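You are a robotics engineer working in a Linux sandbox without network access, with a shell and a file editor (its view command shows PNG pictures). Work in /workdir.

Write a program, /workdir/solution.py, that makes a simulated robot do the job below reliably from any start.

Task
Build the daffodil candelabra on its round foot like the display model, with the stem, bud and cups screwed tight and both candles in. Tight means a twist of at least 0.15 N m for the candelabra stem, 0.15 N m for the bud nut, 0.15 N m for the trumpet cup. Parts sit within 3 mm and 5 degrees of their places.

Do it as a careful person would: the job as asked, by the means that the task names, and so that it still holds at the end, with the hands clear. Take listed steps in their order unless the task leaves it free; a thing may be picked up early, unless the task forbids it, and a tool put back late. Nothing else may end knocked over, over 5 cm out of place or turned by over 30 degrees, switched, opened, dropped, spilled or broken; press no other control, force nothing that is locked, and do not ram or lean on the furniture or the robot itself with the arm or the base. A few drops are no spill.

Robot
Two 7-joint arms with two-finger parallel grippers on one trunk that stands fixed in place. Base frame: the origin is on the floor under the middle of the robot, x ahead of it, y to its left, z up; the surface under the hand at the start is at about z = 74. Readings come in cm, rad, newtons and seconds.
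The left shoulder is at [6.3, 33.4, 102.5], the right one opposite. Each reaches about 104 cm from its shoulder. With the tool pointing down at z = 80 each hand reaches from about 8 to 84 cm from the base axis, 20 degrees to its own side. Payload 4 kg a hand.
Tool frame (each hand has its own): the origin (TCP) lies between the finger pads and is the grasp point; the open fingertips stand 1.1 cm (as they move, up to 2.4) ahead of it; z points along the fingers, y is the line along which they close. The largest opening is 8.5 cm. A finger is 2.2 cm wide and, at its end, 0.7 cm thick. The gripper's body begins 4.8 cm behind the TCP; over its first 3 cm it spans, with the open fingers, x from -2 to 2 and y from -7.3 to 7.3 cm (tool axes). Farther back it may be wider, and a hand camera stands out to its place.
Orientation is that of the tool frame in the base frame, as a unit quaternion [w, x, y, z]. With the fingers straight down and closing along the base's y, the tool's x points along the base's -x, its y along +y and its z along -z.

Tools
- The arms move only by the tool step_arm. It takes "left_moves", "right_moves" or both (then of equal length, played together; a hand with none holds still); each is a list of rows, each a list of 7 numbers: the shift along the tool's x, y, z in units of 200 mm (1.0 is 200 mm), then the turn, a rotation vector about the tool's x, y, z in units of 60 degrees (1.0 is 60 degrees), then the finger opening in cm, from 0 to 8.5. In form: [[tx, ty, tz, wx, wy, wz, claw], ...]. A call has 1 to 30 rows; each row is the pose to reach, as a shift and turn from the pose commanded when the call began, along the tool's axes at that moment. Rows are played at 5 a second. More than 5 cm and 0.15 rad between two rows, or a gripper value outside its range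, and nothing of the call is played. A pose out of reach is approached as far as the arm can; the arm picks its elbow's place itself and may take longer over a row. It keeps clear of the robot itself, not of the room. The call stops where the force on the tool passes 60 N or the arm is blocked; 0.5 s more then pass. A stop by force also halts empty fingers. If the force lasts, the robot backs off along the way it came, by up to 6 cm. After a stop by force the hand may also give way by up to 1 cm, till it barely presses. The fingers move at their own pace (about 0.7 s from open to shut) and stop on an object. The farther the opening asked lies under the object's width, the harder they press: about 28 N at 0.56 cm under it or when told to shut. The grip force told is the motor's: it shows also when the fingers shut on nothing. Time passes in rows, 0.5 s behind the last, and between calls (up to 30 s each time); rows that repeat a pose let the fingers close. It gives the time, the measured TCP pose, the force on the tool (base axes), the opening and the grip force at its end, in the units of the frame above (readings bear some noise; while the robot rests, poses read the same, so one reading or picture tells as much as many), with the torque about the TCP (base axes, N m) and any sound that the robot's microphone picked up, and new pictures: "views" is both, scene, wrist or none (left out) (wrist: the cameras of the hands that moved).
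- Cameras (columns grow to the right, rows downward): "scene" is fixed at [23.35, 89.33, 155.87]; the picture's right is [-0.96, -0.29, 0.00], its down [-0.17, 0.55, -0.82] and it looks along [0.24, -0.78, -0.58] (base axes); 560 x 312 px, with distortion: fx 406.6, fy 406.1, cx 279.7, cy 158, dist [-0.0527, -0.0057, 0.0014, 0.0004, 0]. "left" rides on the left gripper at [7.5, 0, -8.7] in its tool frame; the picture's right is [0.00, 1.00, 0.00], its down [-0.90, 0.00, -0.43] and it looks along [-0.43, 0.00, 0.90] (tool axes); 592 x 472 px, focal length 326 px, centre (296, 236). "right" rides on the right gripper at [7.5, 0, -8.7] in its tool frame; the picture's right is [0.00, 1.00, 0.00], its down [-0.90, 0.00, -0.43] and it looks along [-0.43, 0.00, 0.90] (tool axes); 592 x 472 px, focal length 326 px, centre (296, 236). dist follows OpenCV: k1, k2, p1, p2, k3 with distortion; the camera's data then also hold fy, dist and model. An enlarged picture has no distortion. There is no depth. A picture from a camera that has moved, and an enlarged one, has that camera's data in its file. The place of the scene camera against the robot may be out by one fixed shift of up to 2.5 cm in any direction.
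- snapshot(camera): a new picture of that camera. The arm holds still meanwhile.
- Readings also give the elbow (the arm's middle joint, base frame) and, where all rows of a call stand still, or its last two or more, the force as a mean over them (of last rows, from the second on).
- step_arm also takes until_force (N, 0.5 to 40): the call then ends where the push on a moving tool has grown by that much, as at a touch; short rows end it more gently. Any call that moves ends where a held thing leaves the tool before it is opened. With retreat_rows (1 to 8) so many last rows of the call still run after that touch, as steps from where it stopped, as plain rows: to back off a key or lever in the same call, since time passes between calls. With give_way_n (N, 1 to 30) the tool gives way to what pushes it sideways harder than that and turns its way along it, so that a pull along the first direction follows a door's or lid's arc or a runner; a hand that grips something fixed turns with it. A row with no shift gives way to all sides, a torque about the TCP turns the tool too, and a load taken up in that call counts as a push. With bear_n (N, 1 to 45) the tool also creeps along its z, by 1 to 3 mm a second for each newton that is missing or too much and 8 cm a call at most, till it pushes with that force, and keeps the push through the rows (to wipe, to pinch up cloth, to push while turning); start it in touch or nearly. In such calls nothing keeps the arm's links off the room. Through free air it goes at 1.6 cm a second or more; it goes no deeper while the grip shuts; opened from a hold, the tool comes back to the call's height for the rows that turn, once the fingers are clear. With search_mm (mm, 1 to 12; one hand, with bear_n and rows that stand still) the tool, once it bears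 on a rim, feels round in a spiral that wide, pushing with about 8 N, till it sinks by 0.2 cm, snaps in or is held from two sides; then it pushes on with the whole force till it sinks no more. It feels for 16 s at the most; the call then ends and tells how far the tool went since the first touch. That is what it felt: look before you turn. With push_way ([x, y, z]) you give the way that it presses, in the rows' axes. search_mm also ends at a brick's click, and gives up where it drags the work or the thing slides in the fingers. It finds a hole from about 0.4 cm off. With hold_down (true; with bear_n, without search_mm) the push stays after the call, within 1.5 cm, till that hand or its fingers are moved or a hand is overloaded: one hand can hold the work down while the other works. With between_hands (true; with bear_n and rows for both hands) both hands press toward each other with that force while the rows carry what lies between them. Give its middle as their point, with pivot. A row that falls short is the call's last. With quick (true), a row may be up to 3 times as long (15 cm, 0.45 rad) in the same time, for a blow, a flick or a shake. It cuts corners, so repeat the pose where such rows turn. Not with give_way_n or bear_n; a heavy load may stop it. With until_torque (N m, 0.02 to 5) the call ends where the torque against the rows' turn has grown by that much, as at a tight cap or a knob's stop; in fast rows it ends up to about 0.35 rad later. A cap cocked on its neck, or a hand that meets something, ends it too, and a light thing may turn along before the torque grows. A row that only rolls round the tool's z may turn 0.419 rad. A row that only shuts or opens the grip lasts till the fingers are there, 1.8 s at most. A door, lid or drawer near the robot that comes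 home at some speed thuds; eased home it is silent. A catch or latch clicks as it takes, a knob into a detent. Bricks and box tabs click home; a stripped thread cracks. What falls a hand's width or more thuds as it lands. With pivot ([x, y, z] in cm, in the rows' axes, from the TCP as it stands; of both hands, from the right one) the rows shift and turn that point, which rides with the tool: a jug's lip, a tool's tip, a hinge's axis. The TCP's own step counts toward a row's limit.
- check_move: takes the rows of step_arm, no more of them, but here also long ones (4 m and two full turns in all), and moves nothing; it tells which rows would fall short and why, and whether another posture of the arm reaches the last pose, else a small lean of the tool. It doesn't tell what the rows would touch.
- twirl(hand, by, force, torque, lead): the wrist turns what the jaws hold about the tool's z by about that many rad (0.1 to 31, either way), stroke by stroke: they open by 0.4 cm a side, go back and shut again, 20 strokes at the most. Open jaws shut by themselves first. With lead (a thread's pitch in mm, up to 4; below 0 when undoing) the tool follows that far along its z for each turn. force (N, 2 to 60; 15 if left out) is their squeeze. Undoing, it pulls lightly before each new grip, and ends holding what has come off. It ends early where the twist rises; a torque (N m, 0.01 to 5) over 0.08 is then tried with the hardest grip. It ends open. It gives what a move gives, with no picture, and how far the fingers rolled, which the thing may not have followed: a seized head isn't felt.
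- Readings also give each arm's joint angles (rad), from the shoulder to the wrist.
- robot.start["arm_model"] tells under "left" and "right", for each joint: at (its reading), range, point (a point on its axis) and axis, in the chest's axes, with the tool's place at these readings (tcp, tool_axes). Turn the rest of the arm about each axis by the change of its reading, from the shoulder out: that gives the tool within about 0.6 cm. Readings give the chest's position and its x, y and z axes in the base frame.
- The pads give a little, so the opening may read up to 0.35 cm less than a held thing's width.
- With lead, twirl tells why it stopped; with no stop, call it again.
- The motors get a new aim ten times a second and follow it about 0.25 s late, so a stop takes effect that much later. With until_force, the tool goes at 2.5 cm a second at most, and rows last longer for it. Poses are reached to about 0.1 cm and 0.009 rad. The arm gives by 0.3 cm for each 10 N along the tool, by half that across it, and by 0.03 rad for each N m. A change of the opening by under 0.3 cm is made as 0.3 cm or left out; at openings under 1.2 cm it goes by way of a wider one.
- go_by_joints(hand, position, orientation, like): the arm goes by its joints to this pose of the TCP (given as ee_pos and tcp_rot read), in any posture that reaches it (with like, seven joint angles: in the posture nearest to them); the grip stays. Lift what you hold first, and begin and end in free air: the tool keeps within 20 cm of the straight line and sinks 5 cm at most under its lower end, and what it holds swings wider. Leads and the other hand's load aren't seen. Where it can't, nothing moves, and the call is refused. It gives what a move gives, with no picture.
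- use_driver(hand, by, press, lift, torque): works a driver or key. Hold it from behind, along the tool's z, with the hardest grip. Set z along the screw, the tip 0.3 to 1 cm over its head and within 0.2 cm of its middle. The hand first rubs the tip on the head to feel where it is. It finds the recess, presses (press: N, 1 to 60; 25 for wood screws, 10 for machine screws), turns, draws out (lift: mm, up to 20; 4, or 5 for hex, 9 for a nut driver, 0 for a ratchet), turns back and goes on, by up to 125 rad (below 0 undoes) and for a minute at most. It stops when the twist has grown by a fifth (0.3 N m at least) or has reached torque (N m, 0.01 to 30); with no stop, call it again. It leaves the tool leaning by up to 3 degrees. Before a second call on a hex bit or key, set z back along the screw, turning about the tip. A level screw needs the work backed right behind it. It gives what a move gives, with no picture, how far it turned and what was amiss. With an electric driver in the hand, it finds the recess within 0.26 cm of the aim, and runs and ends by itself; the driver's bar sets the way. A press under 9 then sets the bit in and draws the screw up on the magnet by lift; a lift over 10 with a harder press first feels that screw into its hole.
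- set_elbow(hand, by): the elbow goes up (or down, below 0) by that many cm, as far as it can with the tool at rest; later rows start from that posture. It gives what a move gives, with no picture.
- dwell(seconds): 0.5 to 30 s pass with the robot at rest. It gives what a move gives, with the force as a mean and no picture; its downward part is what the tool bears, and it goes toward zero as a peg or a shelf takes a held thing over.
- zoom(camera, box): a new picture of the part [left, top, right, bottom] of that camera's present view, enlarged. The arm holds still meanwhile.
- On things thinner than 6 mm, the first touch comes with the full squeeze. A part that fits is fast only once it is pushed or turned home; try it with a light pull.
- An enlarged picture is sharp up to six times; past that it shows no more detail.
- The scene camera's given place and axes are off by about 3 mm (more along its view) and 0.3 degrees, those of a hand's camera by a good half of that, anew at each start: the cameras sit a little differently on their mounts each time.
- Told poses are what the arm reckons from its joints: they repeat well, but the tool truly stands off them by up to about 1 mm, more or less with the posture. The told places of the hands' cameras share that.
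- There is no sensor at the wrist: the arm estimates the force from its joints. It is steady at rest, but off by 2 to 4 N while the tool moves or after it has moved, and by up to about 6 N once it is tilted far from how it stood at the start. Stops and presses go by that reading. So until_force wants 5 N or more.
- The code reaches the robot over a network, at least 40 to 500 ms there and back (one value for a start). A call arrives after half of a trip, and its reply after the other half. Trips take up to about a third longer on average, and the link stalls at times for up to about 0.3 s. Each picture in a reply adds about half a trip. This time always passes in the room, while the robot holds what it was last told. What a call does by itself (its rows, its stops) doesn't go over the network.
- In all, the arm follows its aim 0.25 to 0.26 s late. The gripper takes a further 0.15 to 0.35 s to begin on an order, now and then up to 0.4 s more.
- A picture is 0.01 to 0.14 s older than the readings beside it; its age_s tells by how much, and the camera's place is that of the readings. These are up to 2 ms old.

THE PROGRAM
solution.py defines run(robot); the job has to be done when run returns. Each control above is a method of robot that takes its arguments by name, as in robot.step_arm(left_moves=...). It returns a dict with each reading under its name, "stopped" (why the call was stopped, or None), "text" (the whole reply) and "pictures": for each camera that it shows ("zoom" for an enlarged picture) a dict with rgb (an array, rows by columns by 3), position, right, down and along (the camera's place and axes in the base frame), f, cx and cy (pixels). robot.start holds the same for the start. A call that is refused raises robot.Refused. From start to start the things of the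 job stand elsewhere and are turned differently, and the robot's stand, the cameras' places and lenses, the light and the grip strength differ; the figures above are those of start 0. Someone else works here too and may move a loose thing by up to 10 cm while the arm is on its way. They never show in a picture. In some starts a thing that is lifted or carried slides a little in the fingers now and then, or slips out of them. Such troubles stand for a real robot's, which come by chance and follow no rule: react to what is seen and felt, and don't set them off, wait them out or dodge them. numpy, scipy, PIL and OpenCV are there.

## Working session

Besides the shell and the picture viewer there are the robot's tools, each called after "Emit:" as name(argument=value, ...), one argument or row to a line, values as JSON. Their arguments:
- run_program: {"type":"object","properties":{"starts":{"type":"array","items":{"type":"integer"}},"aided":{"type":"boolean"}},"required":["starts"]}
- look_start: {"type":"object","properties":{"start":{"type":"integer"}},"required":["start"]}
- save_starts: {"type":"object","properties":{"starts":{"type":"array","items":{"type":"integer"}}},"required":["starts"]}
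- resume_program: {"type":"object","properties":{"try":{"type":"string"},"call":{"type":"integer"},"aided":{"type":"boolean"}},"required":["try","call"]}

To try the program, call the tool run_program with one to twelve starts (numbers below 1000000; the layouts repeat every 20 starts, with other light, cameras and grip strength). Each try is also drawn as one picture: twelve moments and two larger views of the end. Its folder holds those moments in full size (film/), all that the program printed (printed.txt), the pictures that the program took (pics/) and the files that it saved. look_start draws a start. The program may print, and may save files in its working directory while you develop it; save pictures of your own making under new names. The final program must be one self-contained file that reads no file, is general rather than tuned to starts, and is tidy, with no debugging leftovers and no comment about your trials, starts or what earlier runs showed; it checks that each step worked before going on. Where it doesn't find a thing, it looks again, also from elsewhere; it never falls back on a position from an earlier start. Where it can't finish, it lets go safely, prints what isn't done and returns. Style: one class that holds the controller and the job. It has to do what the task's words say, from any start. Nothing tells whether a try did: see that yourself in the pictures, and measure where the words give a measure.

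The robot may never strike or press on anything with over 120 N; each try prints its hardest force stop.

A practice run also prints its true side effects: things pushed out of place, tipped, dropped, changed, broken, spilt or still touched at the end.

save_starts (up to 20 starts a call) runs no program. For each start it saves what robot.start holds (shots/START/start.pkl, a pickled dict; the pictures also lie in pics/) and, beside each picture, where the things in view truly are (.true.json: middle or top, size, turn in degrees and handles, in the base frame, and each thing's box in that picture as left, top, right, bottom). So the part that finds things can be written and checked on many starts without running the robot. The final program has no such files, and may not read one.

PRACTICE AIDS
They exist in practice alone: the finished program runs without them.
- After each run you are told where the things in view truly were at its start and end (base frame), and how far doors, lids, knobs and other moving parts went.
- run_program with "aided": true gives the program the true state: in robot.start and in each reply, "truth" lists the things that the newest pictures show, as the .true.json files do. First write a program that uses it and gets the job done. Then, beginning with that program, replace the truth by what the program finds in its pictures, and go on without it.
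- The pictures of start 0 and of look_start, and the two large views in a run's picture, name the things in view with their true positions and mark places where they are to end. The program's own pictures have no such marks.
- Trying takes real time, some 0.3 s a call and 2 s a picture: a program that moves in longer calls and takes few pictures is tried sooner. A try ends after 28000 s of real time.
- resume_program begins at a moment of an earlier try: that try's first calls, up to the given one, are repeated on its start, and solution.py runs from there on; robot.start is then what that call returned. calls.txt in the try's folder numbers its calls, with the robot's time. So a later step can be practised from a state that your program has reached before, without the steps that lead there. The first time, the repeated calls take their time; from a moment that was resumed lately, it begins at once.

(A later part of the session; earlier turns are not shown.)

```bash
cd /workdir; ls; wc -l src/*.py dev/*.py; cat build.sh; cat src/10_geometry.py src/20_parts.py
```

```text
build.sh
build_aided.sh
dev
pics
runs
shots
solution.py
src
start0
view
   197 src/10_geometry.py
   206 src/20_parts.py
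   234 src/30_vision.py
   486 src/50_control.py
   511 src/60_job.py
    92 dev/base0.py
    10 dev/chk_mount.py
    28 dev/ck.py
    24 dev/col.py
    22 dev/dbg1.py
    16 dev/dbg2.py
    23 dev/e1.py
    70 dev/fake.py
  1610 dev/final.py
    29 dev/groups.py
   218 dev/job_aided.py
    63 dev/joint.py
    13 dev/layouts.py
   129 dev/logger.py
    15 dev/mont.py
    13 dev/ov.py
    14 dev/pk.py
    37 dev/rect.py
    35 dev/shapes.py
   812 dev/solution_aided_v1.py
     3 dev/sub.py
    12 dev/summ.py
    16 dev/t_asm.py
    19 dev/t_match.py
    26 dev/t_search.py
    22 dev/t_stock.py
    49 dev/vis.py
  5054 total
cd /workdir; cat src/*.py > dev/final.py; if [ "$1" = final ]; then cp dev/final.py solution.py; else cat dev/final.py dev/logger.py $1 > solution.py; fi
"""Build the daffodil candelabra on its foot. Lengths in cm, angles in rad."""
from contextlib import suppress
from copy import copy
from itertools import product
from types import SimpleNamespace

import cv2
import numpy as np
from numpy.linalg import inv as inverse
from scipy.spatial.transform import Rotation

TABLE = 74.0
HANDS = ("left", "right")
SIDE = {"left": 1, "right": -1}
OTHER = {"left": "right", "right": "left"}
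UP = np.array([0.0, 0.0, 1.0])
FINGERS_DOWN = np.diag([-1.0, 1.0, -1.0])
WIDE_OPEN = 8.5


# ---------------------------------------------------------------- poses

def unit(v):
    return v / np.maximum(np.linalg.norm(v, axis=-1, keepdims=True), 1e-9)


def wrap(angle, period=2 * np.pi):
    return (angle + period / 2) % period - period / 2


def level(angle):
    return np.array([np.cos(angle), np.sin(angle), 0.0])


def bearing(v):
    return float(np.arctan2(v[1], v[0]))


def turn(rotvec):
    return cv2.Rodrigues(np.array(rotvec, float))[0]


def rotvec_of(axes):
    return Rotation.from_matrix(axes).as_rotvec()


def pose(position=(0, 0, 0), axes=None):
    out = np.eye(4)
    out[:3, 3] = position
    if axes is not None:
        out[:3, :3] = axes
    return out


def upright(position, yaw=0.0):
    return pose(position, turn(yaw * UP))


def place(frame, points):
    return np.asarray(points, float) @ frame[:3, :3].T + frame[:3, 3]


def shifted(frame, shift):
    return pose(frame[:3, 3] + shift, frame[:3, :3])


def swing(a, b):
    """The shortest rotation vector that takes direction a to direction b."""
    axis = np.cross(a, b)
    return unit(axis) * np.arctan2(np.linalg.norm(axis), a @ b)


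def between(start, goal, stride):
    """Poses on the straight way to a goal, near enough to each other to be rows."""
    shift, rotvec = goal[:3, 3] - start[:3, 3], rotvec_of(goal[:3, :3] @ start[:3, :3].T)
    count = int(max(np.linalg.norm(shift) / stride, np.linalg.norm(rotvec) / 0.14)) + 1
    return [pose(start[:3, 3] + share * shift, turn(share * rotvec) @ start[:3, :3])
            for share in np.arange(1, count + 1) / count]


def tilt_of(frame):
    return float(np.arccos(np.clip(frame[2, 2], -1, 1)))


def tool_pose(position, yaw, lean=(0, 0, 0)):
    """Fingers down, turned by yaw, then leaned by a level rotation vector."""
    return pose(position, turn(lean) @ turn(yaw * UP) @ FINGERS_DOWN)


def yaw_and_lean(tool):
    lean = swing(-UP, tool[:3, 2])
    return bearing(turn(-lean) @ -tool[:3, 0]), lean


# ---------------------------------------------------------------- the arms

WRIST_LENGTH = 31.0
ARM_REACH = 72.0
BEHIND_FINGERS = [2, 3, 6, 7, 8, 9, 10, 11, 12, 13]  # rows of hand_boxes


def arm_chain(start, hand):
    model = start["arm_model"][hand]
    chest = pose(start["chest position"], np.array(start["chest axes"]).T)
    return SimpleNamespace(
        side=SIDE[hand], at=np.array(model["at"]), limits=np.array(model["range"]),
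        points=place(chest, model["point"]), axes=unit(np.array(model["axis"]) @ chest[:3, :3].T),
        tool=chest @ pose(model["tcp"], np.array(model["tool_axes"]).T))


def forward(chain, joints):
    """The tool's pose and each joint's point and axis."""
    axes, shift, points, ways = np.eye(3), np.zeros(3), [], []
    for point, axis, angle in zip(chain.points, chain.axes, joints - chain.at):
        points.append(axes @ point + shift)
        ways.append(axes @ axis)
        axes = axes @ turn(axis * angle)
        shift = points[-1] - axes @ point
    return pose(shift, axes) @ chain.tool, np.array(points), np.array(ways)


def to_wrist(chain, tool):
    """From the shoulder to the wrist's middle."""
    return tool[:3, 3] - WRIST_LENGTH * tool[:3, 2] - chain.points[1]


def wrist_roll(chain, tool):
    """Roughly the last joint's angle with the elbow up; clockwise from above is positive."""
    return wrap(bearing(to_wrist(chain, tool)) + np.pi - yaw_and_lean(tool)[0])


def elbow_up_joints(chain, tool):
    """Joint angles that reach a pose with the elbow up and room to spare, or None."""
    wrist = to_wrist(chain, tool)
    if not 30 < np.linalg.norm(wrist) < ARM_REACH:
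        return None
    joints = np.array([-chain.side * bearing(wrist), 0.6, 0, 1.3, 0, 1.2,
                       chain.side * wrist_roll(chain, tool)])
    free = [0, 1, 3, 4, 5, 6]
    for _ in range(20):
        now, points, ways = forward(chain, joints)
        error = np.r_[(tool[:3, 3] - now[:3, 3]) / 30, rotvec_of(tool[:3, :3] @ now[:3, :3].T)]
        if np.linalg.norm(error) < 5e-3:
            joints = wrap(joints)
            inside = np.all((joints > chain.limits[:, 0] + 0.15) & (joints < chain.limits[:, 1] - 0.15))
            return joints if inside and joints[5] > 0.3 else None
        jacobian = np.c_[np.cross(ways, now[:3, 3] - points) / 30, ways].T[:, free]
        step = np.linalg.solve(jacobian.T @ jacobian + 1e-3 * np.eye(6), jacobian.T @ error)
        joints[free] += step * min(1, 0.6 / np.abs(step).max())
    return None


def fingertip(opening):
    """How far the fingertips stand ahead of the TCP."""
    return 2.43 - 5.7 * (1 - np.sqrt(1 - ((opening / 2 - 0.55) / 5.7) ** 2))


def hand_boxes(opening):
    """The hand in the tool frame, as rows of low corner, high corner and rounding."""
    half, tip = opening / 2, fingertip(opening)
    finger = np.array([[-1.1, half, tip - 3.75, 1.1, half + 0.7, tip, 0],
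                       [-1.1, half + 0.6, tip - 3.75, 1.1, half + 1.3, tip - 0.6, 0],
                       [-1.5, half, tip - 5.2, 1.5, half + 3.6, tip - 3.75, 0],
                       [-1.9, 0.6 * half, tip - 6.8, 1.9, 5.3 + 0.52 * half, tip - 5.2, 0]])
    mirrored = finger[:, [0, 4, 2, 3, 1, 5, 6]] * [1, -1, 1, 1, -1, 1, 1]
    spread = 6.4 + 0.12 * opening
    body = [[-2.0, -spread, -9.5, 2.0, spread, -4.7, 0],
            [0, 0, -22, 0, 0, -11.5, 3.9],
            [0, 0, -33, 0, 0, -26, 5.0],
            [3.7, -1.6, -11.8, 9.9, 1.6, -7.9, 0],
            [3.5, -4.7, -16, 8.0, 4.7, -13.4, 0],
            [-5.5, -1.7, -12, -3.5, 1.7, -7.9, 0]]
    return np.vstack([finger, mirrored, body])


def clearance(tool, boxes, points, enough=2.5):
    """The least distance from a hand's boxes to the table and to the points, as far as it matters."""
    low, high, rounding = (np.float32(part.T[..., None]) for part in (boxes[:, :3], boxes[:, 3:6], boxes[:, 6]))
    lowest = np.minimum(boxes[:, :3] * tool[2, :3], boxes[:, 3:6] * tool[2, :3]).sum(1) - boxes[:, 6] + tool[2, 3]
    local = np.float32(tool[:3, :3].T @ points.T - (tool[:3, 3] @ tool[:3, :3])[:, None])
    near = np.all((local > (low - rounding).min(1) - enough) & (local < (high + rounding).max(1) + enough), axis=0)
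    local = np.compress(near, local, axis=1)[:, None]
    outside = np.maximum(low - local, local - high)
    gaps = np.sqrt(np.sum(np.maximum(outside, 0) ** 2, axis=0)) + np.minimum(outside.max(0), 0) - rounding
    return float(min(lowest.min() - TABLE, gaps.min(initial=enough)))


def box_points(low, high, spacing=1.0):
    """Points on the faces of a box."""
    ticks = [np.linspace(a, b, max(2, int((b - a) / spacing) + 2)) for a, b in zip(low, high)]
    grid = np.stack(np.meshgrid(*ticks, indexing="ij"), -1).reshape(-1, 3)
    return grid[np.any((grid == low) | (grid == high), axis=1)]


def hand_points(opening):
    return np.vstack([box_points(box[:3] - 0.85 * box[6], box[3:6] + 0.85 * box[6], 1.6)
                      for box in hand_boxes(opening)])


# ---------------------------------------------------------------- shapes
# A part's frame lies in the middle of its underside, z up along its axis, x along its length.
# A shape is made of skins; a skin is a row of rings of points. A ring given twice is a crisp edge.

def turned(outline, at=(0, 0, 0), count=36):
    """A skin from an outline of radius and height that runs from below, round the outside, to the top."""
    angles = np.arange(count) * 2 * np.pi / count
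    return np.array([np.c_[radius * np.cos(angles), radius * np.sin(angles), np.zeros(count) + height] + at
                     for radius, height in outline])


def swept(path, section):
    """A skin along a path of x, z, half width and half thickness."""
    path = np.array(path, float)
    along = unit(np.gradient(path[:, :2], axis=0))
    return np.array([[(x - dz * thick * up, wide * aside, z + dx * thick * up) for aside, up in section]
                     for (x, z, wide, thick), (dx, dz) in zip(path, along)])


def block(low, high):
    corners = np.array([[low[0], low[1]], [high[0], low[1]], [high[0], high[1]], [low[0], high[1]]])
    middle = np.tile(corners.mean(0), (4, 1))
    return np.array([np.c_[ring, np.full(4, z)] for ring, z in
                     ((middle, low[2]), (corners, low[2]), (corners, high[2]), (middle, high[2]))])


def both_ends(*skins):
    return [skin * flip for skin in skins for flip in ((1, 1, 1), (-1, -1, 1))]


def stud(radius, base, top):
    return [(radius, base), (radius, top - 0.6 * radius), (radius - 0.09, top), (0, top)]


def washer(bore, radius, height):
    return turned([(bore, height / 2), (bore, 0), (radius, 0), (radius, height), (bore, height), (bore, height / 2)])


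def mesh_of(skins):
    """The faces of the skins, and their edges, each with the normals of the faces at its sides."""
    faces, normals, edges, sides = [], [], [], []
    for rings in skins:
        beside = np.roll(rings, -1, 1)
        normal = unit(np.cross(beside[1:] - rings[:-1], rings[1:] - beside[:-1]))
        faces.append(np.stack([rings[:-1], beside[:-1], beside[1:], rings[1:]], 2).reshape(-1, 4, 3))
        normals.append(normal.reshape(-1, 3))
        edges += [np.stack([rings[1:-1], beside[1:-1]], 2), np.stack([rings[:-1], rings[1:]], 2)]
        sides += [np.stack([normal[:-1], normal[1:]], 2), np.stack([np.roll(normal, 1, 1), normal], 2)]
    edges, sides = (np.vstack([item.reshape(-1, 2, 3) for item in items]) for items in (edges, sides))
    faces = np.vstack(faces)
    centre = (faces.min((0, 1)) + faces.max((0, 1))) / 2
    return SimpleNamespace(faces=faces, normals=np.vstack(normals), edges=edges, sides=sides, centre=centre,
                           radius=np.linalg.norm(faces - centre, axis=2).max(),
                           sharp=np.sum(sides[:, 0] * sides[:, 1], 1) < 0.75)


def cloud_of(mesh, spacing=0.5):
    """Points all over a mesh."""
    shares = np.linspace(0, 1, 30 if len(mesh.faces) < 500 else 14)
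    u, v = (grid.reshape(-1, 1) for grid in np.meshgrid(shares, shares))
    points = (np.c_[(1 - u) * (1 - v), u * (1 - v), u * v, (1 - u) * v] @ mesh.faces).reshape(-1, 3)
    points = points[np.argsort(-np.linalg.norm(points - points.mean(0), axis=1))]
    cells = np.floor(points / spacing) @ (1e6, 1e3, 1)
    return points[np.sort(np.unique(cells, return_index=True)[1])]


def board(*pegs):
    return [block((-11.5, -8.5, 0), (11.5, 8.5, 1.4))] + [
        turned([(radius, 1.4), (radius, top), (0, top)], (x, y, 0), 8) for x, y, radius, top in pegs]


ROUND = [(np.cos(a), np.sin(a)) for a in np.arange(14) * 2 * np.pi / 14]
FLAT = [(1, -1), (1, 1), (-1, 1), (-1, -1)]
ARM_SPAN = 8.0
ARM_TUBE = [(1.41, 0.79), (2.5, 0.52), (3.34, 0.1), (4.27, -0.64), (5.0, -1.08), (5.9, -1.22), (6.8, -1.0),
            (7.43, -0.49), (7.92, 0.39)]
LEAF = [(1.5, 0.83, 0.6), (2.18, 1.26, 0.79), (2.73, 1.69, 0.88), (3.1, 2.22, 0.9), (3.65, 3.11, 0.75),
        (4.18, 3.61, 0.55), (4.88, 3.89, 0.31), (5.62, 4.0, 0.05)]
LOBES = np.resize([3.12, 3.02, 2.86, 2.64, 2.48, 2.13, 2.48, 2.64, 2.86, 3.02], 60)
LOBE_RISE = np.resize([0.52, 0.57, 0.56, 0.56, 0.48, 0.4, 0.48, 0.56, 0.56, 0.57], 60)

SKINS = {
    "foot": [turned([(0, 0), (5.52, 0), (5.52, 0.38), (4.99, 0.87), (4.99, 0.87), (2.5, 1.55), (1.6, 2.37),
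                     (1.6, 2.37)] + stud(0.39, 2.37, 4.7), count=48)],
    "collar": [washer(0.43, 1.475, 1.37), *both_ends(swept([(*spot, 0.05) for spot in LEAF], FLAT))],
    "stem": [turned([(0, 0), (1.14, 0), (1.14, 1.25), (0.94, 1.7), (0.94, 3.65), (1.26, 4.4), (0.94, 5.2),
                     (0.95, 8.1), (1.155, 8.5)] + stud(0.39, 8.5, 10.8))],
    "arm": [washer(0.42, 1.225, 1.44), *both_ends(
        swept([(x, z, 0.47, 0.47) for x, z in ARM_TUBE], ROUND),
        turned([(0, 0.4), (0.45, 0.4), (1.1, 1.52), (1.1, 2.1)] + stud(0.295, 2.1, 3.4), (ARM_SPAN, 0, 0), 24))],
    "bud": [turned([(0, 0), (1.145, 0), (1.145, 1.17), (1.145, 1.17), (1.325, 2.0), (0.905, 3.35), (0.09, 4.2),
                    (0, 4.2)])],
    "petals": [washer(0.335, 1.395, 0.42),
               turned([(1.3, 0.07), (LOBES, LOBE_RISE - 0.1), (LOBES, LOBE_RISE), (1.3, 0.27)], count=60)],
    "cup": [turned([(0, 0), (1.24, 0), (1.24, 1.0), (1.46, 1.4), (1.45, 3.2), (np.resize([1.945, 1.78], 24), 3.8),
                    (np.resize([1.675, 1.535], 24), 3.8), (1.08, 3.3), (1.08, 3.3), (1.08, 1.3), (0, 1.3)], count=24)],
    "candle": [turned([(0, 0), (1.04, 0), (1.04, 8.72), (0.3, 10.0), (0.07, 10.0), (0.07, 10.7), (0, 10.7)])],
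    "board": board(),
    "stem board": board((0, 4.5, 0.9, 3.7), (-7.5, -5, 0.35, 2.3), (3.5, -5, 0.35, 2.7)),
    "petal board": board((-7, -4.5, 0.9, 2.6), (2.5, -4.5, 0.9, 2.6), *[(x, 4.5, 0.25, 2.2) for x in (-7, 0, 7)]),
    "candle block": [block((-6, -2.75, 0), (6, 2.75, 2.6))],
    "riser": [block((-13, -6.5, 0), (13, 6.5, 5))],
    "model": [block((-5.6, -5.6, 5), (5.6, 5.6, 11)), block((-11.3, -3.2, 11), (11.3, 3.2, 32))],
}


def shape_of(skins, colour=None, middle=0.0, period=0.0, *rests):
    """middle: the height of a point on the axis; period: the turn after which the shape repeats, 0 if it is
    round; rests: ways to stand or lie, as tilt about x in degrees and lift over the ground."""
    mesh = mesh_of(skins)
    cloud = cloud_of(mesh, 0.5 if np.ptp(mesh.faces) < 20 else 0.9)
    return SimpleNamespace(mesh=mesh, cloud=cloud, size=np.linalg.norm(cloud - middle * UP, axis=1).max(),
                           colour=colour, middle=middle * UP, period=period, rests=rests)


# Colours are ranges of log(red / green) and log(blue / green), with the table's as zero.
GREEN, YELLOW, LILAC = ((-0.5, -0.7), (-0.1, -0.12)), ((0, -3), (0.7, -0.42)), ((-0.02, 0.1), (0.2, 0.4))
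WHITE, BRASS = ((-0.2, -0.03), (0.02, 0.16)), ((0.02, -0.65), (0.45, -0.04))
WOOD, RED, MIXED = ((0.11, -0.3), (0.35, -0.06)), ((0.45, -0.1), (2, 0.5)), ((-9, -9), (9, 9))
SHAPES = {kind: shape_of(SKINS[kind], *looks) for kind, looks in {
    "foot": (BRASS, 1.5, 0, (0, 0)),
    "collar": (GREEN, 0.7, np.pi, (0, 0), (80, 0), (145, 0)),
    "stem": (BRASS, 5.0, 0, (0, 0), (91, 0)),
    "arm": (BRASS, 0.7, np.pi, (0, 0.6), (90, 0)),
    "bud": (GREEN, 2.0, 0, (0, 0), (85, 0), (107, 0)),
    "petals": (WHITE, 0.3, np.pi / 3, (0, 1.2), (0, 0), (180, 0)),
    "cup": (YELLOW, 2.0, np.pi / 6, (0, 0), (80, 0), (180, 0)),
    "candle": (LILAC, 5.0, 0, (0, 0.6), (90, 0)),
    "board": (WOOD, 1.4, np.pi, (0, 0)),
    "stem board": (),
    "petal board": (),
    "candle block": (WOOD, 2.6, np.pi, (0, 0)),
    "riser": (RED, 5.0, np.pi, (0, 0)),
    "model": (),
}.items()}
BOARDS = {"stem board": {"arm": (0, 4.5), "stem": (-7.5, -5)},
          "petal board": {"petals 1": (-7, -4.5), "petals 2": (2.5, -4.5)}}
BOARD_SIZE = (11.5, 8.5, 1.4)


def kind_of(name):
    return name.rstrip(" 12")


def shape_named(name):
    return SHAPES[kind_of(name)]


def pad_skins():
    """The rubber pads and the plates behind them, in the tool frame, with the fingers wide open."""
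    arc = np.radians([0, 22, 45, 68, 90])
    side = np.vstack([(1.1, -2.6), np.c_[0.62 + 0.48 * np.cos(arc), 0.68 + 0.48 * np.sin(arc)]])
    rim = np.vstack([side * (-1, 1), side[::-1]])
    middle = np.tile(rim.mean(0), (len(rim), 1))
    return both_ends(*[np.array([np.insert(ring, 1, y, axis=1) for ring, y in
                                 ((middle, inner), (rim, inner), (rim, outer), (middle, outer))])
                       for inner, outer in ((4.295, 4.45), (4.45, 4.96))])


def hand_mesh(opening):
    return mesh_of([block(box[:3] - 0.05, box[3:6] + 0.05) for box in hand_boxes(opening)[:8]])


# ---------------------------------------------------------------- grips and steps

def grip(point, width, bite, yaws=None, skews=(0,), slope=0, cost=0.0):
    """Where the fingers meet a part and how far their tips go past that point. yaws: the hand's turns about
    the part's axis in degrees, None for any; slope: how far the pinched faces are turned about the part's y."""
    return SimpleNamespace(point=np.array(point, float), width=width, bite=bite, yaws=yaws, skews=skews,
                           slope=np.radians(slope), cost=cost)


GRIPS = {
    "foot": [grip((0, 0, 3.7), 0.8, 1.0)],
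    "collar": [grip((0, 0, 0.85), 3.0, 0.6, (0, 180), (0, 15, -15, 30, -30, 42, -42)),
               *[grip((end * 3.2, 0, 2.4), 0.15, 0.6, (90, 270), slope=end * 33, cost=6) for end in (1, -1)]],
    "stem": [grip((0, 0, 8.2), 2.3, 1.4)],
    "arm": [grip((0, 0, 0.8), 2.5, 0.8, (0, 180), (0, 15, -15)),
            *[grip((end * ARM_SPAN, 0, 1.8), 2.2, 0.7, (90, 270), cost=6) for end in (1, -1)]],
    "bud": [grip((0, 0, 2.0), 2.6, 1.0)],
    "petals": [grip((0, 0, 0.4), 5.4, 0.8, range(0, 360, 60))],
    "cup": [grip((0, 0, 2.8), 3.3, 1.0)],
    "candle": [grip((0, 0, 7.8), 2.1, 1.4)],
}


def step_of(base, at, tip, drop=0.0, turns=0):
    """A part's seat on its base; how far the stud's tip or the cup's rim lies above the seat; how far above it
    the part comes to rest on its thread; and the turns from there to the seat."""
    return SimpleNamespace(base=base, at=np.array(at, float), tip=tip, drop=drop, turns=turns)


STEPS = {
    "collar": step_of("foot", (0, 0, 2.4), 2.3),
    "stem": step_of("foot", (0, 0, 3.8), 0.9, 0.38, 3),
    "arm": step_of("stem", (0, 0, 8.5), 2.3),
    "bud": step_of("stem", (0, 0, 10.0), 0.8, 0.6, 6),
    "petals 1": step_of("arm", (ARM_SPAN, 0, 2.1), 1.3),
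    "cup 1": step_of("arm", (ARM_SPAN, 0, 2.5), 0.9, 0.3, 3),
    "petals 2": step_of("arm", (-ARM_SPAN, 0, 2.1), 1.3),
    "cup 2": step_of("arm", (-ARM_SPAN, 0, 2.5), 0.9, 0.3, 3),
    "candle 1": step_of("cup 1", (0, 0, 1.3), 2.5),
    "candle 2": step_of("cup 2", (0, 0, 1.3), 2.5),
}
```

```bash
cd /workdir; cat src/30_vision.py
```

```text
# ---------------------------------------------------------------- matching shapes to pictures

def view_of(rgb, f, centre, frame, cover=(), tint=(0.08, -0.12)):
    """A picture with its camera, made ready for matching. cover: meshes with poses that hide things in it."""
    lab = cv2.cvtColor(rgb.astype(np.float32) / 255, cv2.COLOR_RGB2Lab) * np.float32([1, 1.4, 1.4])
    lab = cv2.GaussianBlur(lab, (0, 0), 1.0)
    grain = np.median(np.linalg.norm(lab[:, 2:] - lab[:, :-2], axis=2))
    logs = np.log(cv2.GaussianBlur(rgb.astype(np.float32), (0, 0), 0.8) + 6)
    return SimpleNamespace(rgb=rgb, lab=lab, grain=grain + 0.4, chroma=logs[..., ::2] - logs[..., 1:2],
                           tint=np.array(tint), f=f, centre=np.array(centre) - 0.5, frame=frame, cover=list(cover))


def project(view, points):
    local = (points - view.frame[:3, 3]) @ view.frame[:3, :3]
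    return view.centre + view.f * local[..., :2] / np.maximum(local[..., 2:], 1.0)


def in_picture(view, pixels, margin=3):
    return np.all((pixels > margin) & (pixels < np.array(view.rgb.shape[1::-1]) - 1 - margin), axis=-1)


def hidden(view, points, mesh, frame):
    """Which of the points a mesh hides from the camera."""
    eye = place(inverse(frame), view.frame[:3, 3])
    height = np.sum((eye - mesh.faces.mean(1)) * mesh.normals, 1)
    front = height > 0
    corners, pixels = project(view, place(frame, mesh.faces[front])), project(view, points)
    low, high = corners.min(1), corners.max(1)
    point, face = np.nonzero((pixels[:, None, 0] >= low[:, 0]) & (pixels[:, None, 0] <= high[:, 0])
                             & (pixels[:, None, 1] >= low[:, 1]) & (pixels[:, None, 1] <= high[:, 1]))
    spokes = corners[face] - pixels[point, None]
    onward = np.roll(spokes, -1, 1)
    inside = np.all(spokes[..., 0] * onward[..., 1] - spokes[..., 1] * onward[..., 0] <= 1e-6, axis=1)
    rays = eye - place(inverse(frame), points[point])
    reach = height[front][face] / np.maximum(np.sum(rays * mesh.normals[front][face], 1), 1e-9)
    before = (1 - reach) * np.linalg.norm(rays, axis=1) > 0.15
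    return np.isin(np.arange(len(points)), point[inside & before])


def outline(view, mesh, frame, count=None):
    """Points on the edges that a shape shows to a camera, and the edges' normals in the picture."""
    eye = place(inverse(frame), view.frame[:3, 3])
    facing = np.einsum("ijk,ik->ij", mesh.sides, eye - mesh.edges.mean(1)) > 0
    edges = place(frame, mesh.edges[(facing[:, 0] != facing[:, 1]) | (mesh.sharp & facing[:, 0])])
    runs = np.diff(project(view, edges), axis=1)[:, 0]
    lengths = np.minimum(np.linalg.norm(runs, axis=1), 1500)
    ends = np.cumsum(lengths)
    spacing = ends[-1] / count if count else 5.0
    marks = np.arange(spacing / 2, ends[-1], spacing)
    edge = np.searchsorted(ends, marks)
    shares = ((ends[edge] - marks) / lengths[edge])[:, None]
    points = edges[edge, 0] * shares + edges[edge, 1] * (1 - shares)
    seen = ~hidden(view, points, mesh, frame)
    return points[seen], unit(runs[edge[seen], ::-1] * (1, -1))


def uncovered(view, points, cover):
    seen = in_picture(view, project(view, points))
    rays = unit(points - view.frame[:3, 3])
    for mesh, frame in [*cover, *view.cover]:
        toward = place(frame, mesh.centre) - view.frame[:3, 3]
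        doubtful = seen & (toward @ toward - (rays @ toward) ** 2 < mesh.radius ** 2)
        if doubtful.any():
            seen[doubtful] = ~hidden(view, points[doubtful], mesh, frame)
    return seen


def edge_strength(view, slope):
    return (slope ** 2 / (slope ** 2 + (2.5 * view.grain) ** 2)) ** 1.5


def edges_across(view, pixels, normals, reach):
    """Where and how strongly the picture has edges along each normal."""
    steps = np.arange(-reach - 2, reach + 3, dtype=float)
    along = normals[:, ::-1] * (1, -1)
    strips = 0
    for aside in (-2, 0, 2):
        spots = ((pixels + aside * along)[:, None] + steps[:, None] * normals[:, None]).astype(np.float32)
        strips = strips + cv2.remap(view.lab, spots, None, cv2.INTER_LINEAR, borderMode=cv2.BORDER_REPLICATE) / 3
    slope = np.linalg.norm(strips[:, 2:] - strips[:, :-2], axis=2)
    left, mid, right = slope[:, :-2], slope[:, 1:-1], slope[:, 2:]
    offsets = steps[2:-2] + np.clip((right - left) / np.maximum(2 * (2 * mid - left - right), 1e-6), -0.5, 0.5)
    return offsets, np.where((mid >= left) & (mid > right), edge_strength(view, mid), 0)


def fit(views, mesh, frame, spread, pivot=(0, 0, 0), cover=(), near=None, reach=0.3, axes=None):
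    """Move a shape till its edges lie on those in the pictures. Gives its pose and the share of edges found.

    spread is how far the pose may be out: shifts of the pivot along, and turns about, the axes.
    With near, only edges that near to the pivot count."""
    axes = np.eye(3) if axes is None else axes
    origin, change, first = place(frame, pivot), np.zeros(6), frame
    firmness = np.diag(1 / np.maximum(spread, 1e-5) ** 2)
    scales = [view.f / np.linalg.norm(origin - view.frame[:3, 3]) for view in views]
    support = 0.0
    for width in (reach, reach / 2, reach / 4, 0.0):
        span = int(max(width * max(scales), 4))
        found = []
        for view in views:
            if not in_picture(view, project(view, place(frame, mesh.centre)), -view.f * mesh.radius / 15):
                continue
            points, normals = outline(view, mesh, frame)
            seen = uncovered(view, points, cover)
            if near:
                seen &= np.linalg.norm(points - place(frame, pivot), axis=1) < near
            points, normals = points[seen], normals[seen]
            if len(points) < 8:
                continue
            pixels = project(view, points)
            motions = [np.broadcast_to(axis, points.shape) for axis in axes.T]
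            motions += [np.cross(axis, points - place(frame, pivot)) for axis in axes.T]
            slopes = np.stack([np.sum((project(view, points + 1e-3 * motion) - pixels) * normals, 1) * 1e3
                               for motion in motions], 1)
            found.append((slopes, *edges_across(view, pixels, normals, span)))
        if not found:
            return frame, 0.0
        slopes, offsets, strength = (np.vstack(items) for items in zip(*found))
        step = np.zeros(6)
        for blur in np.geomspace(max(span / 2.5, 1.2), max(span / 6, 1.0), 8):
            misses = offsets - (slopes @ step)[:, None]
            votes = strength * np.exp(-0.5 * (misses / blur) ** 2)
            weights = votes / (votes.sum(1, keepdims=True) + 0.25) / (12 * blur ** 2)
            step += np.linalg.solve((slopes.T * weights.sum(1)) @ slopes + firmness,
                                    slopes.T @ np.sum(weights * misses, 1) - firmness @ (change + step))
        change += step
        rotation = turn(axes @ change[3:]) @ first[:3, :3]
        frame = pose(origin + axes @ change[:3] - rotation @ pivot, rotation)
        tolerance = max(1.2, 0.03 * max(scales))
        support = np.mean(np.max(strength * np.exp(-0.5 * (misses / tolerance) ** 2), axis=1))
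    return frame, float(support)


# ---------------------------------------------------------------- searching for shapes

def clues(view, colour, blur, cover):
    """Four maps: edges (two, by their doubled angle), where the colour is, and what is in sight."""
    across, down = (cv2.Sobel(view.lab, -1, dx, 1 - dx, ksize=1) for dx in (1, 0))
    field = np.sum((across + 1j * down) ** 2, axis=2)
    slope, way = np.sqrt(np.abs(field)), np.exp(0.5j * np.angle(field))
    grid, step = np.dstack(np.indices(slope.shape, np.float32)[::-1]), np.dstack([way.real, way.imag])
    ridge = np.all([slope >= cv2.remap(slope, grid + sign * step, None, cv2.INTER_LINEAR) for sign in (1, -1)], 0)
    field = way ** 2 * ridge * edge_strength(view, slope)
    edges = cv2.GaussianBlur(np.dstack([field.real, field.imag]), (0, 0), blur) * blur * 2.5
    edges /= np.maximum(np.linalg.norm(edges, axis=2, keepdims=True), 1)
    coloured = np.all((view.chroma > view.tint + colour[0]) & (view.chroma < view.tint + colour[1]), axis=2)
    sight = np.ones(slope.shape, np.uint8)
    for mesh, frame in [*cover, *view.cover]:
        for face in project(view, place(frame, mesh.faces)):
            cv2.fillConvexPoly(sight, face.astype(np.int32), 0)
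    return (np.dstack([edges, coloured, sight]) * sight[..., None]).astype(np.float32)


def read_off(view, maps, points, shifts):
    """The maps' values at the points, for each shift of them."""
    axes = view.frame[:3, :3]
    x, y, z = (np.add.outer(np.float32(shifts @ axis), np.float32((points - view.frame[:3, 3]) @ axis))
               for axis in axes.T)
    scale = np.float32(view.f) / np.maximum(z, 1)
    column, row = np.float32(view.centre)
    return cv2.remap(maps, x * scale + column, y * scale + row, cv2.INTER_NEAREST)


def rests_of(shape, step):
    """For each way to rest: the height of the middle over the ground, and the axes at each yaw."""
    rests = []
    for tilt, lift in shape.rests:
        axes = turn([np.radians(tilt), 0, 0])
        period = shape.period if tilt % 180 == 0 else 2 * np.pi
        yaws = np.linspace(-period / 2, period / 2, int(period * shape.size / (1.6 * step)) + 1, endpoint=False)
        rests.append((lift - np.min((shape.cloud - shape.middle) @ axes[2]), [turn(yaw * UP) @ axes for yaw in yaws]))
    return rests


def all_attitudes(shape, step):
    """Axes for every way in which a shape can be turned."""
    spacing = max(2.2 * step / shape.size, 0.2)
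    count = int(4 * np.pi / spacing ** 2)
    rolls = np.linspace(0, shape.period, int(shape.period / spacing) + 1, endpoint=False)
    return [turn(2.4 * k * UP) @ turn([np.arccos(1 - (2 * k + 1) / count), 0, 0]) @ turn(roll * UP)
            for k in range(count) for roll in rolls]


def grid_of(low, high, step):
    ticks = [np.arange(a, b + 1e-6, step) for a, b in zip(low, high)]
    return np.stack(np.meshgrid(*ticks), -1).reshape(-1, 3)


def search(views, shape, spots, rests, step, cover=()):
    """Try a shape at each of the spots in each way to rest. Gives scores with poses, the best first."""
    body = shape.cloud[np.linspace(0, len(shape.cloud) - 1, 25).astype(int)] - shape.middle
    distances = [np.percentile(np.linalg.norm(spots - view.frame[:3, 3], axis=1), 20) for view in views]
    maps = [clues(view, shape.colour, max(0.5 * step * view.f / distance, 1.2), cover)
            for view, distance in zip(views, distances)]
    tiles = np.floor((spots[:, :2] - spots[:, :2].min(0)) / (0.4 * min(distances))) @ (1000, 1)
    found = []
    for (height, turns), tile in product(rests, np.unique(tiles)):
        middles = spots[tiles == tile] + height * UP
        hints = np.array([read_off(view, picture, body @ turns[0].T, middles)[..., 2].mean(1)
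                          for view, picture in zip(views, maps)])
        middles = middles[hints.max(0) > 0.1]
        if not len(middles):
            continue
        centre = middles.mean(0)
        for axes in turns:
            sums = np.zeros((len(middles), 4))
            for view, picture, hint in zip(views, maps, hints.max(1)):
                if hint > 0.03:
                    points, normals = outline(view, shape.mesh, pose(centre - axes @ shape.middle, axes), 70)
                    doubled = (normals @ (1, 1j)) ** 2
                    values = read_off(view, picture, np.vstack([points - centre, body @ axes.T]), middles)
                    weights = np.zeros((len(points) + len(body), 4, 4), np.float32)
                    weights[:len(points), :2, 0] = np.c_[doubled.real, doubled.imag] / len(points)
                    weights[:len(points), 3, 1] = 1 / len(points)
                    weights[len(points):, 2:, 2:] = np.eye(2) / len(body)
                    sums += values.reshape(len(middles), -1) @ weights.reshape(-1, 4)
            edges, rim_seen, coloured, body_seen = sums.T
            scores = edges / (rim_seen + 0.2) + 0.3 * coloured / (body_seen + 0.2)
            for _ in range(2):
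                best = np.argmax(scores)
                found.append((scores[best], pose(middles[best] - axes @ shape.middle, axes)))
                scores[np.linalg.norm(middles - middles[best], axis=1) < 2.5] = -1
    return sorted(found, key=lambda item: -item[0])


def distinct(found, shape, count):
    """The best of the poses that a search gave, without those that are much the same."""
    kept, length = [], min(shape.size, 8) if shape.period > 1.5 else 0
    for score, frame in found[:400]:
        marks = place(frame, shape.middle + [(0, 0, 0), (0, 0, 3), (length, 0, 0)])
        if score > 0.6 * found[0][0] and all(np.linalg.norm(marks - other) > 0.9 for _, _, other in kept):
            kept.append((score, frame, marks))
    return [(score, frame) for score, frame, _ in kept[:count]]
```

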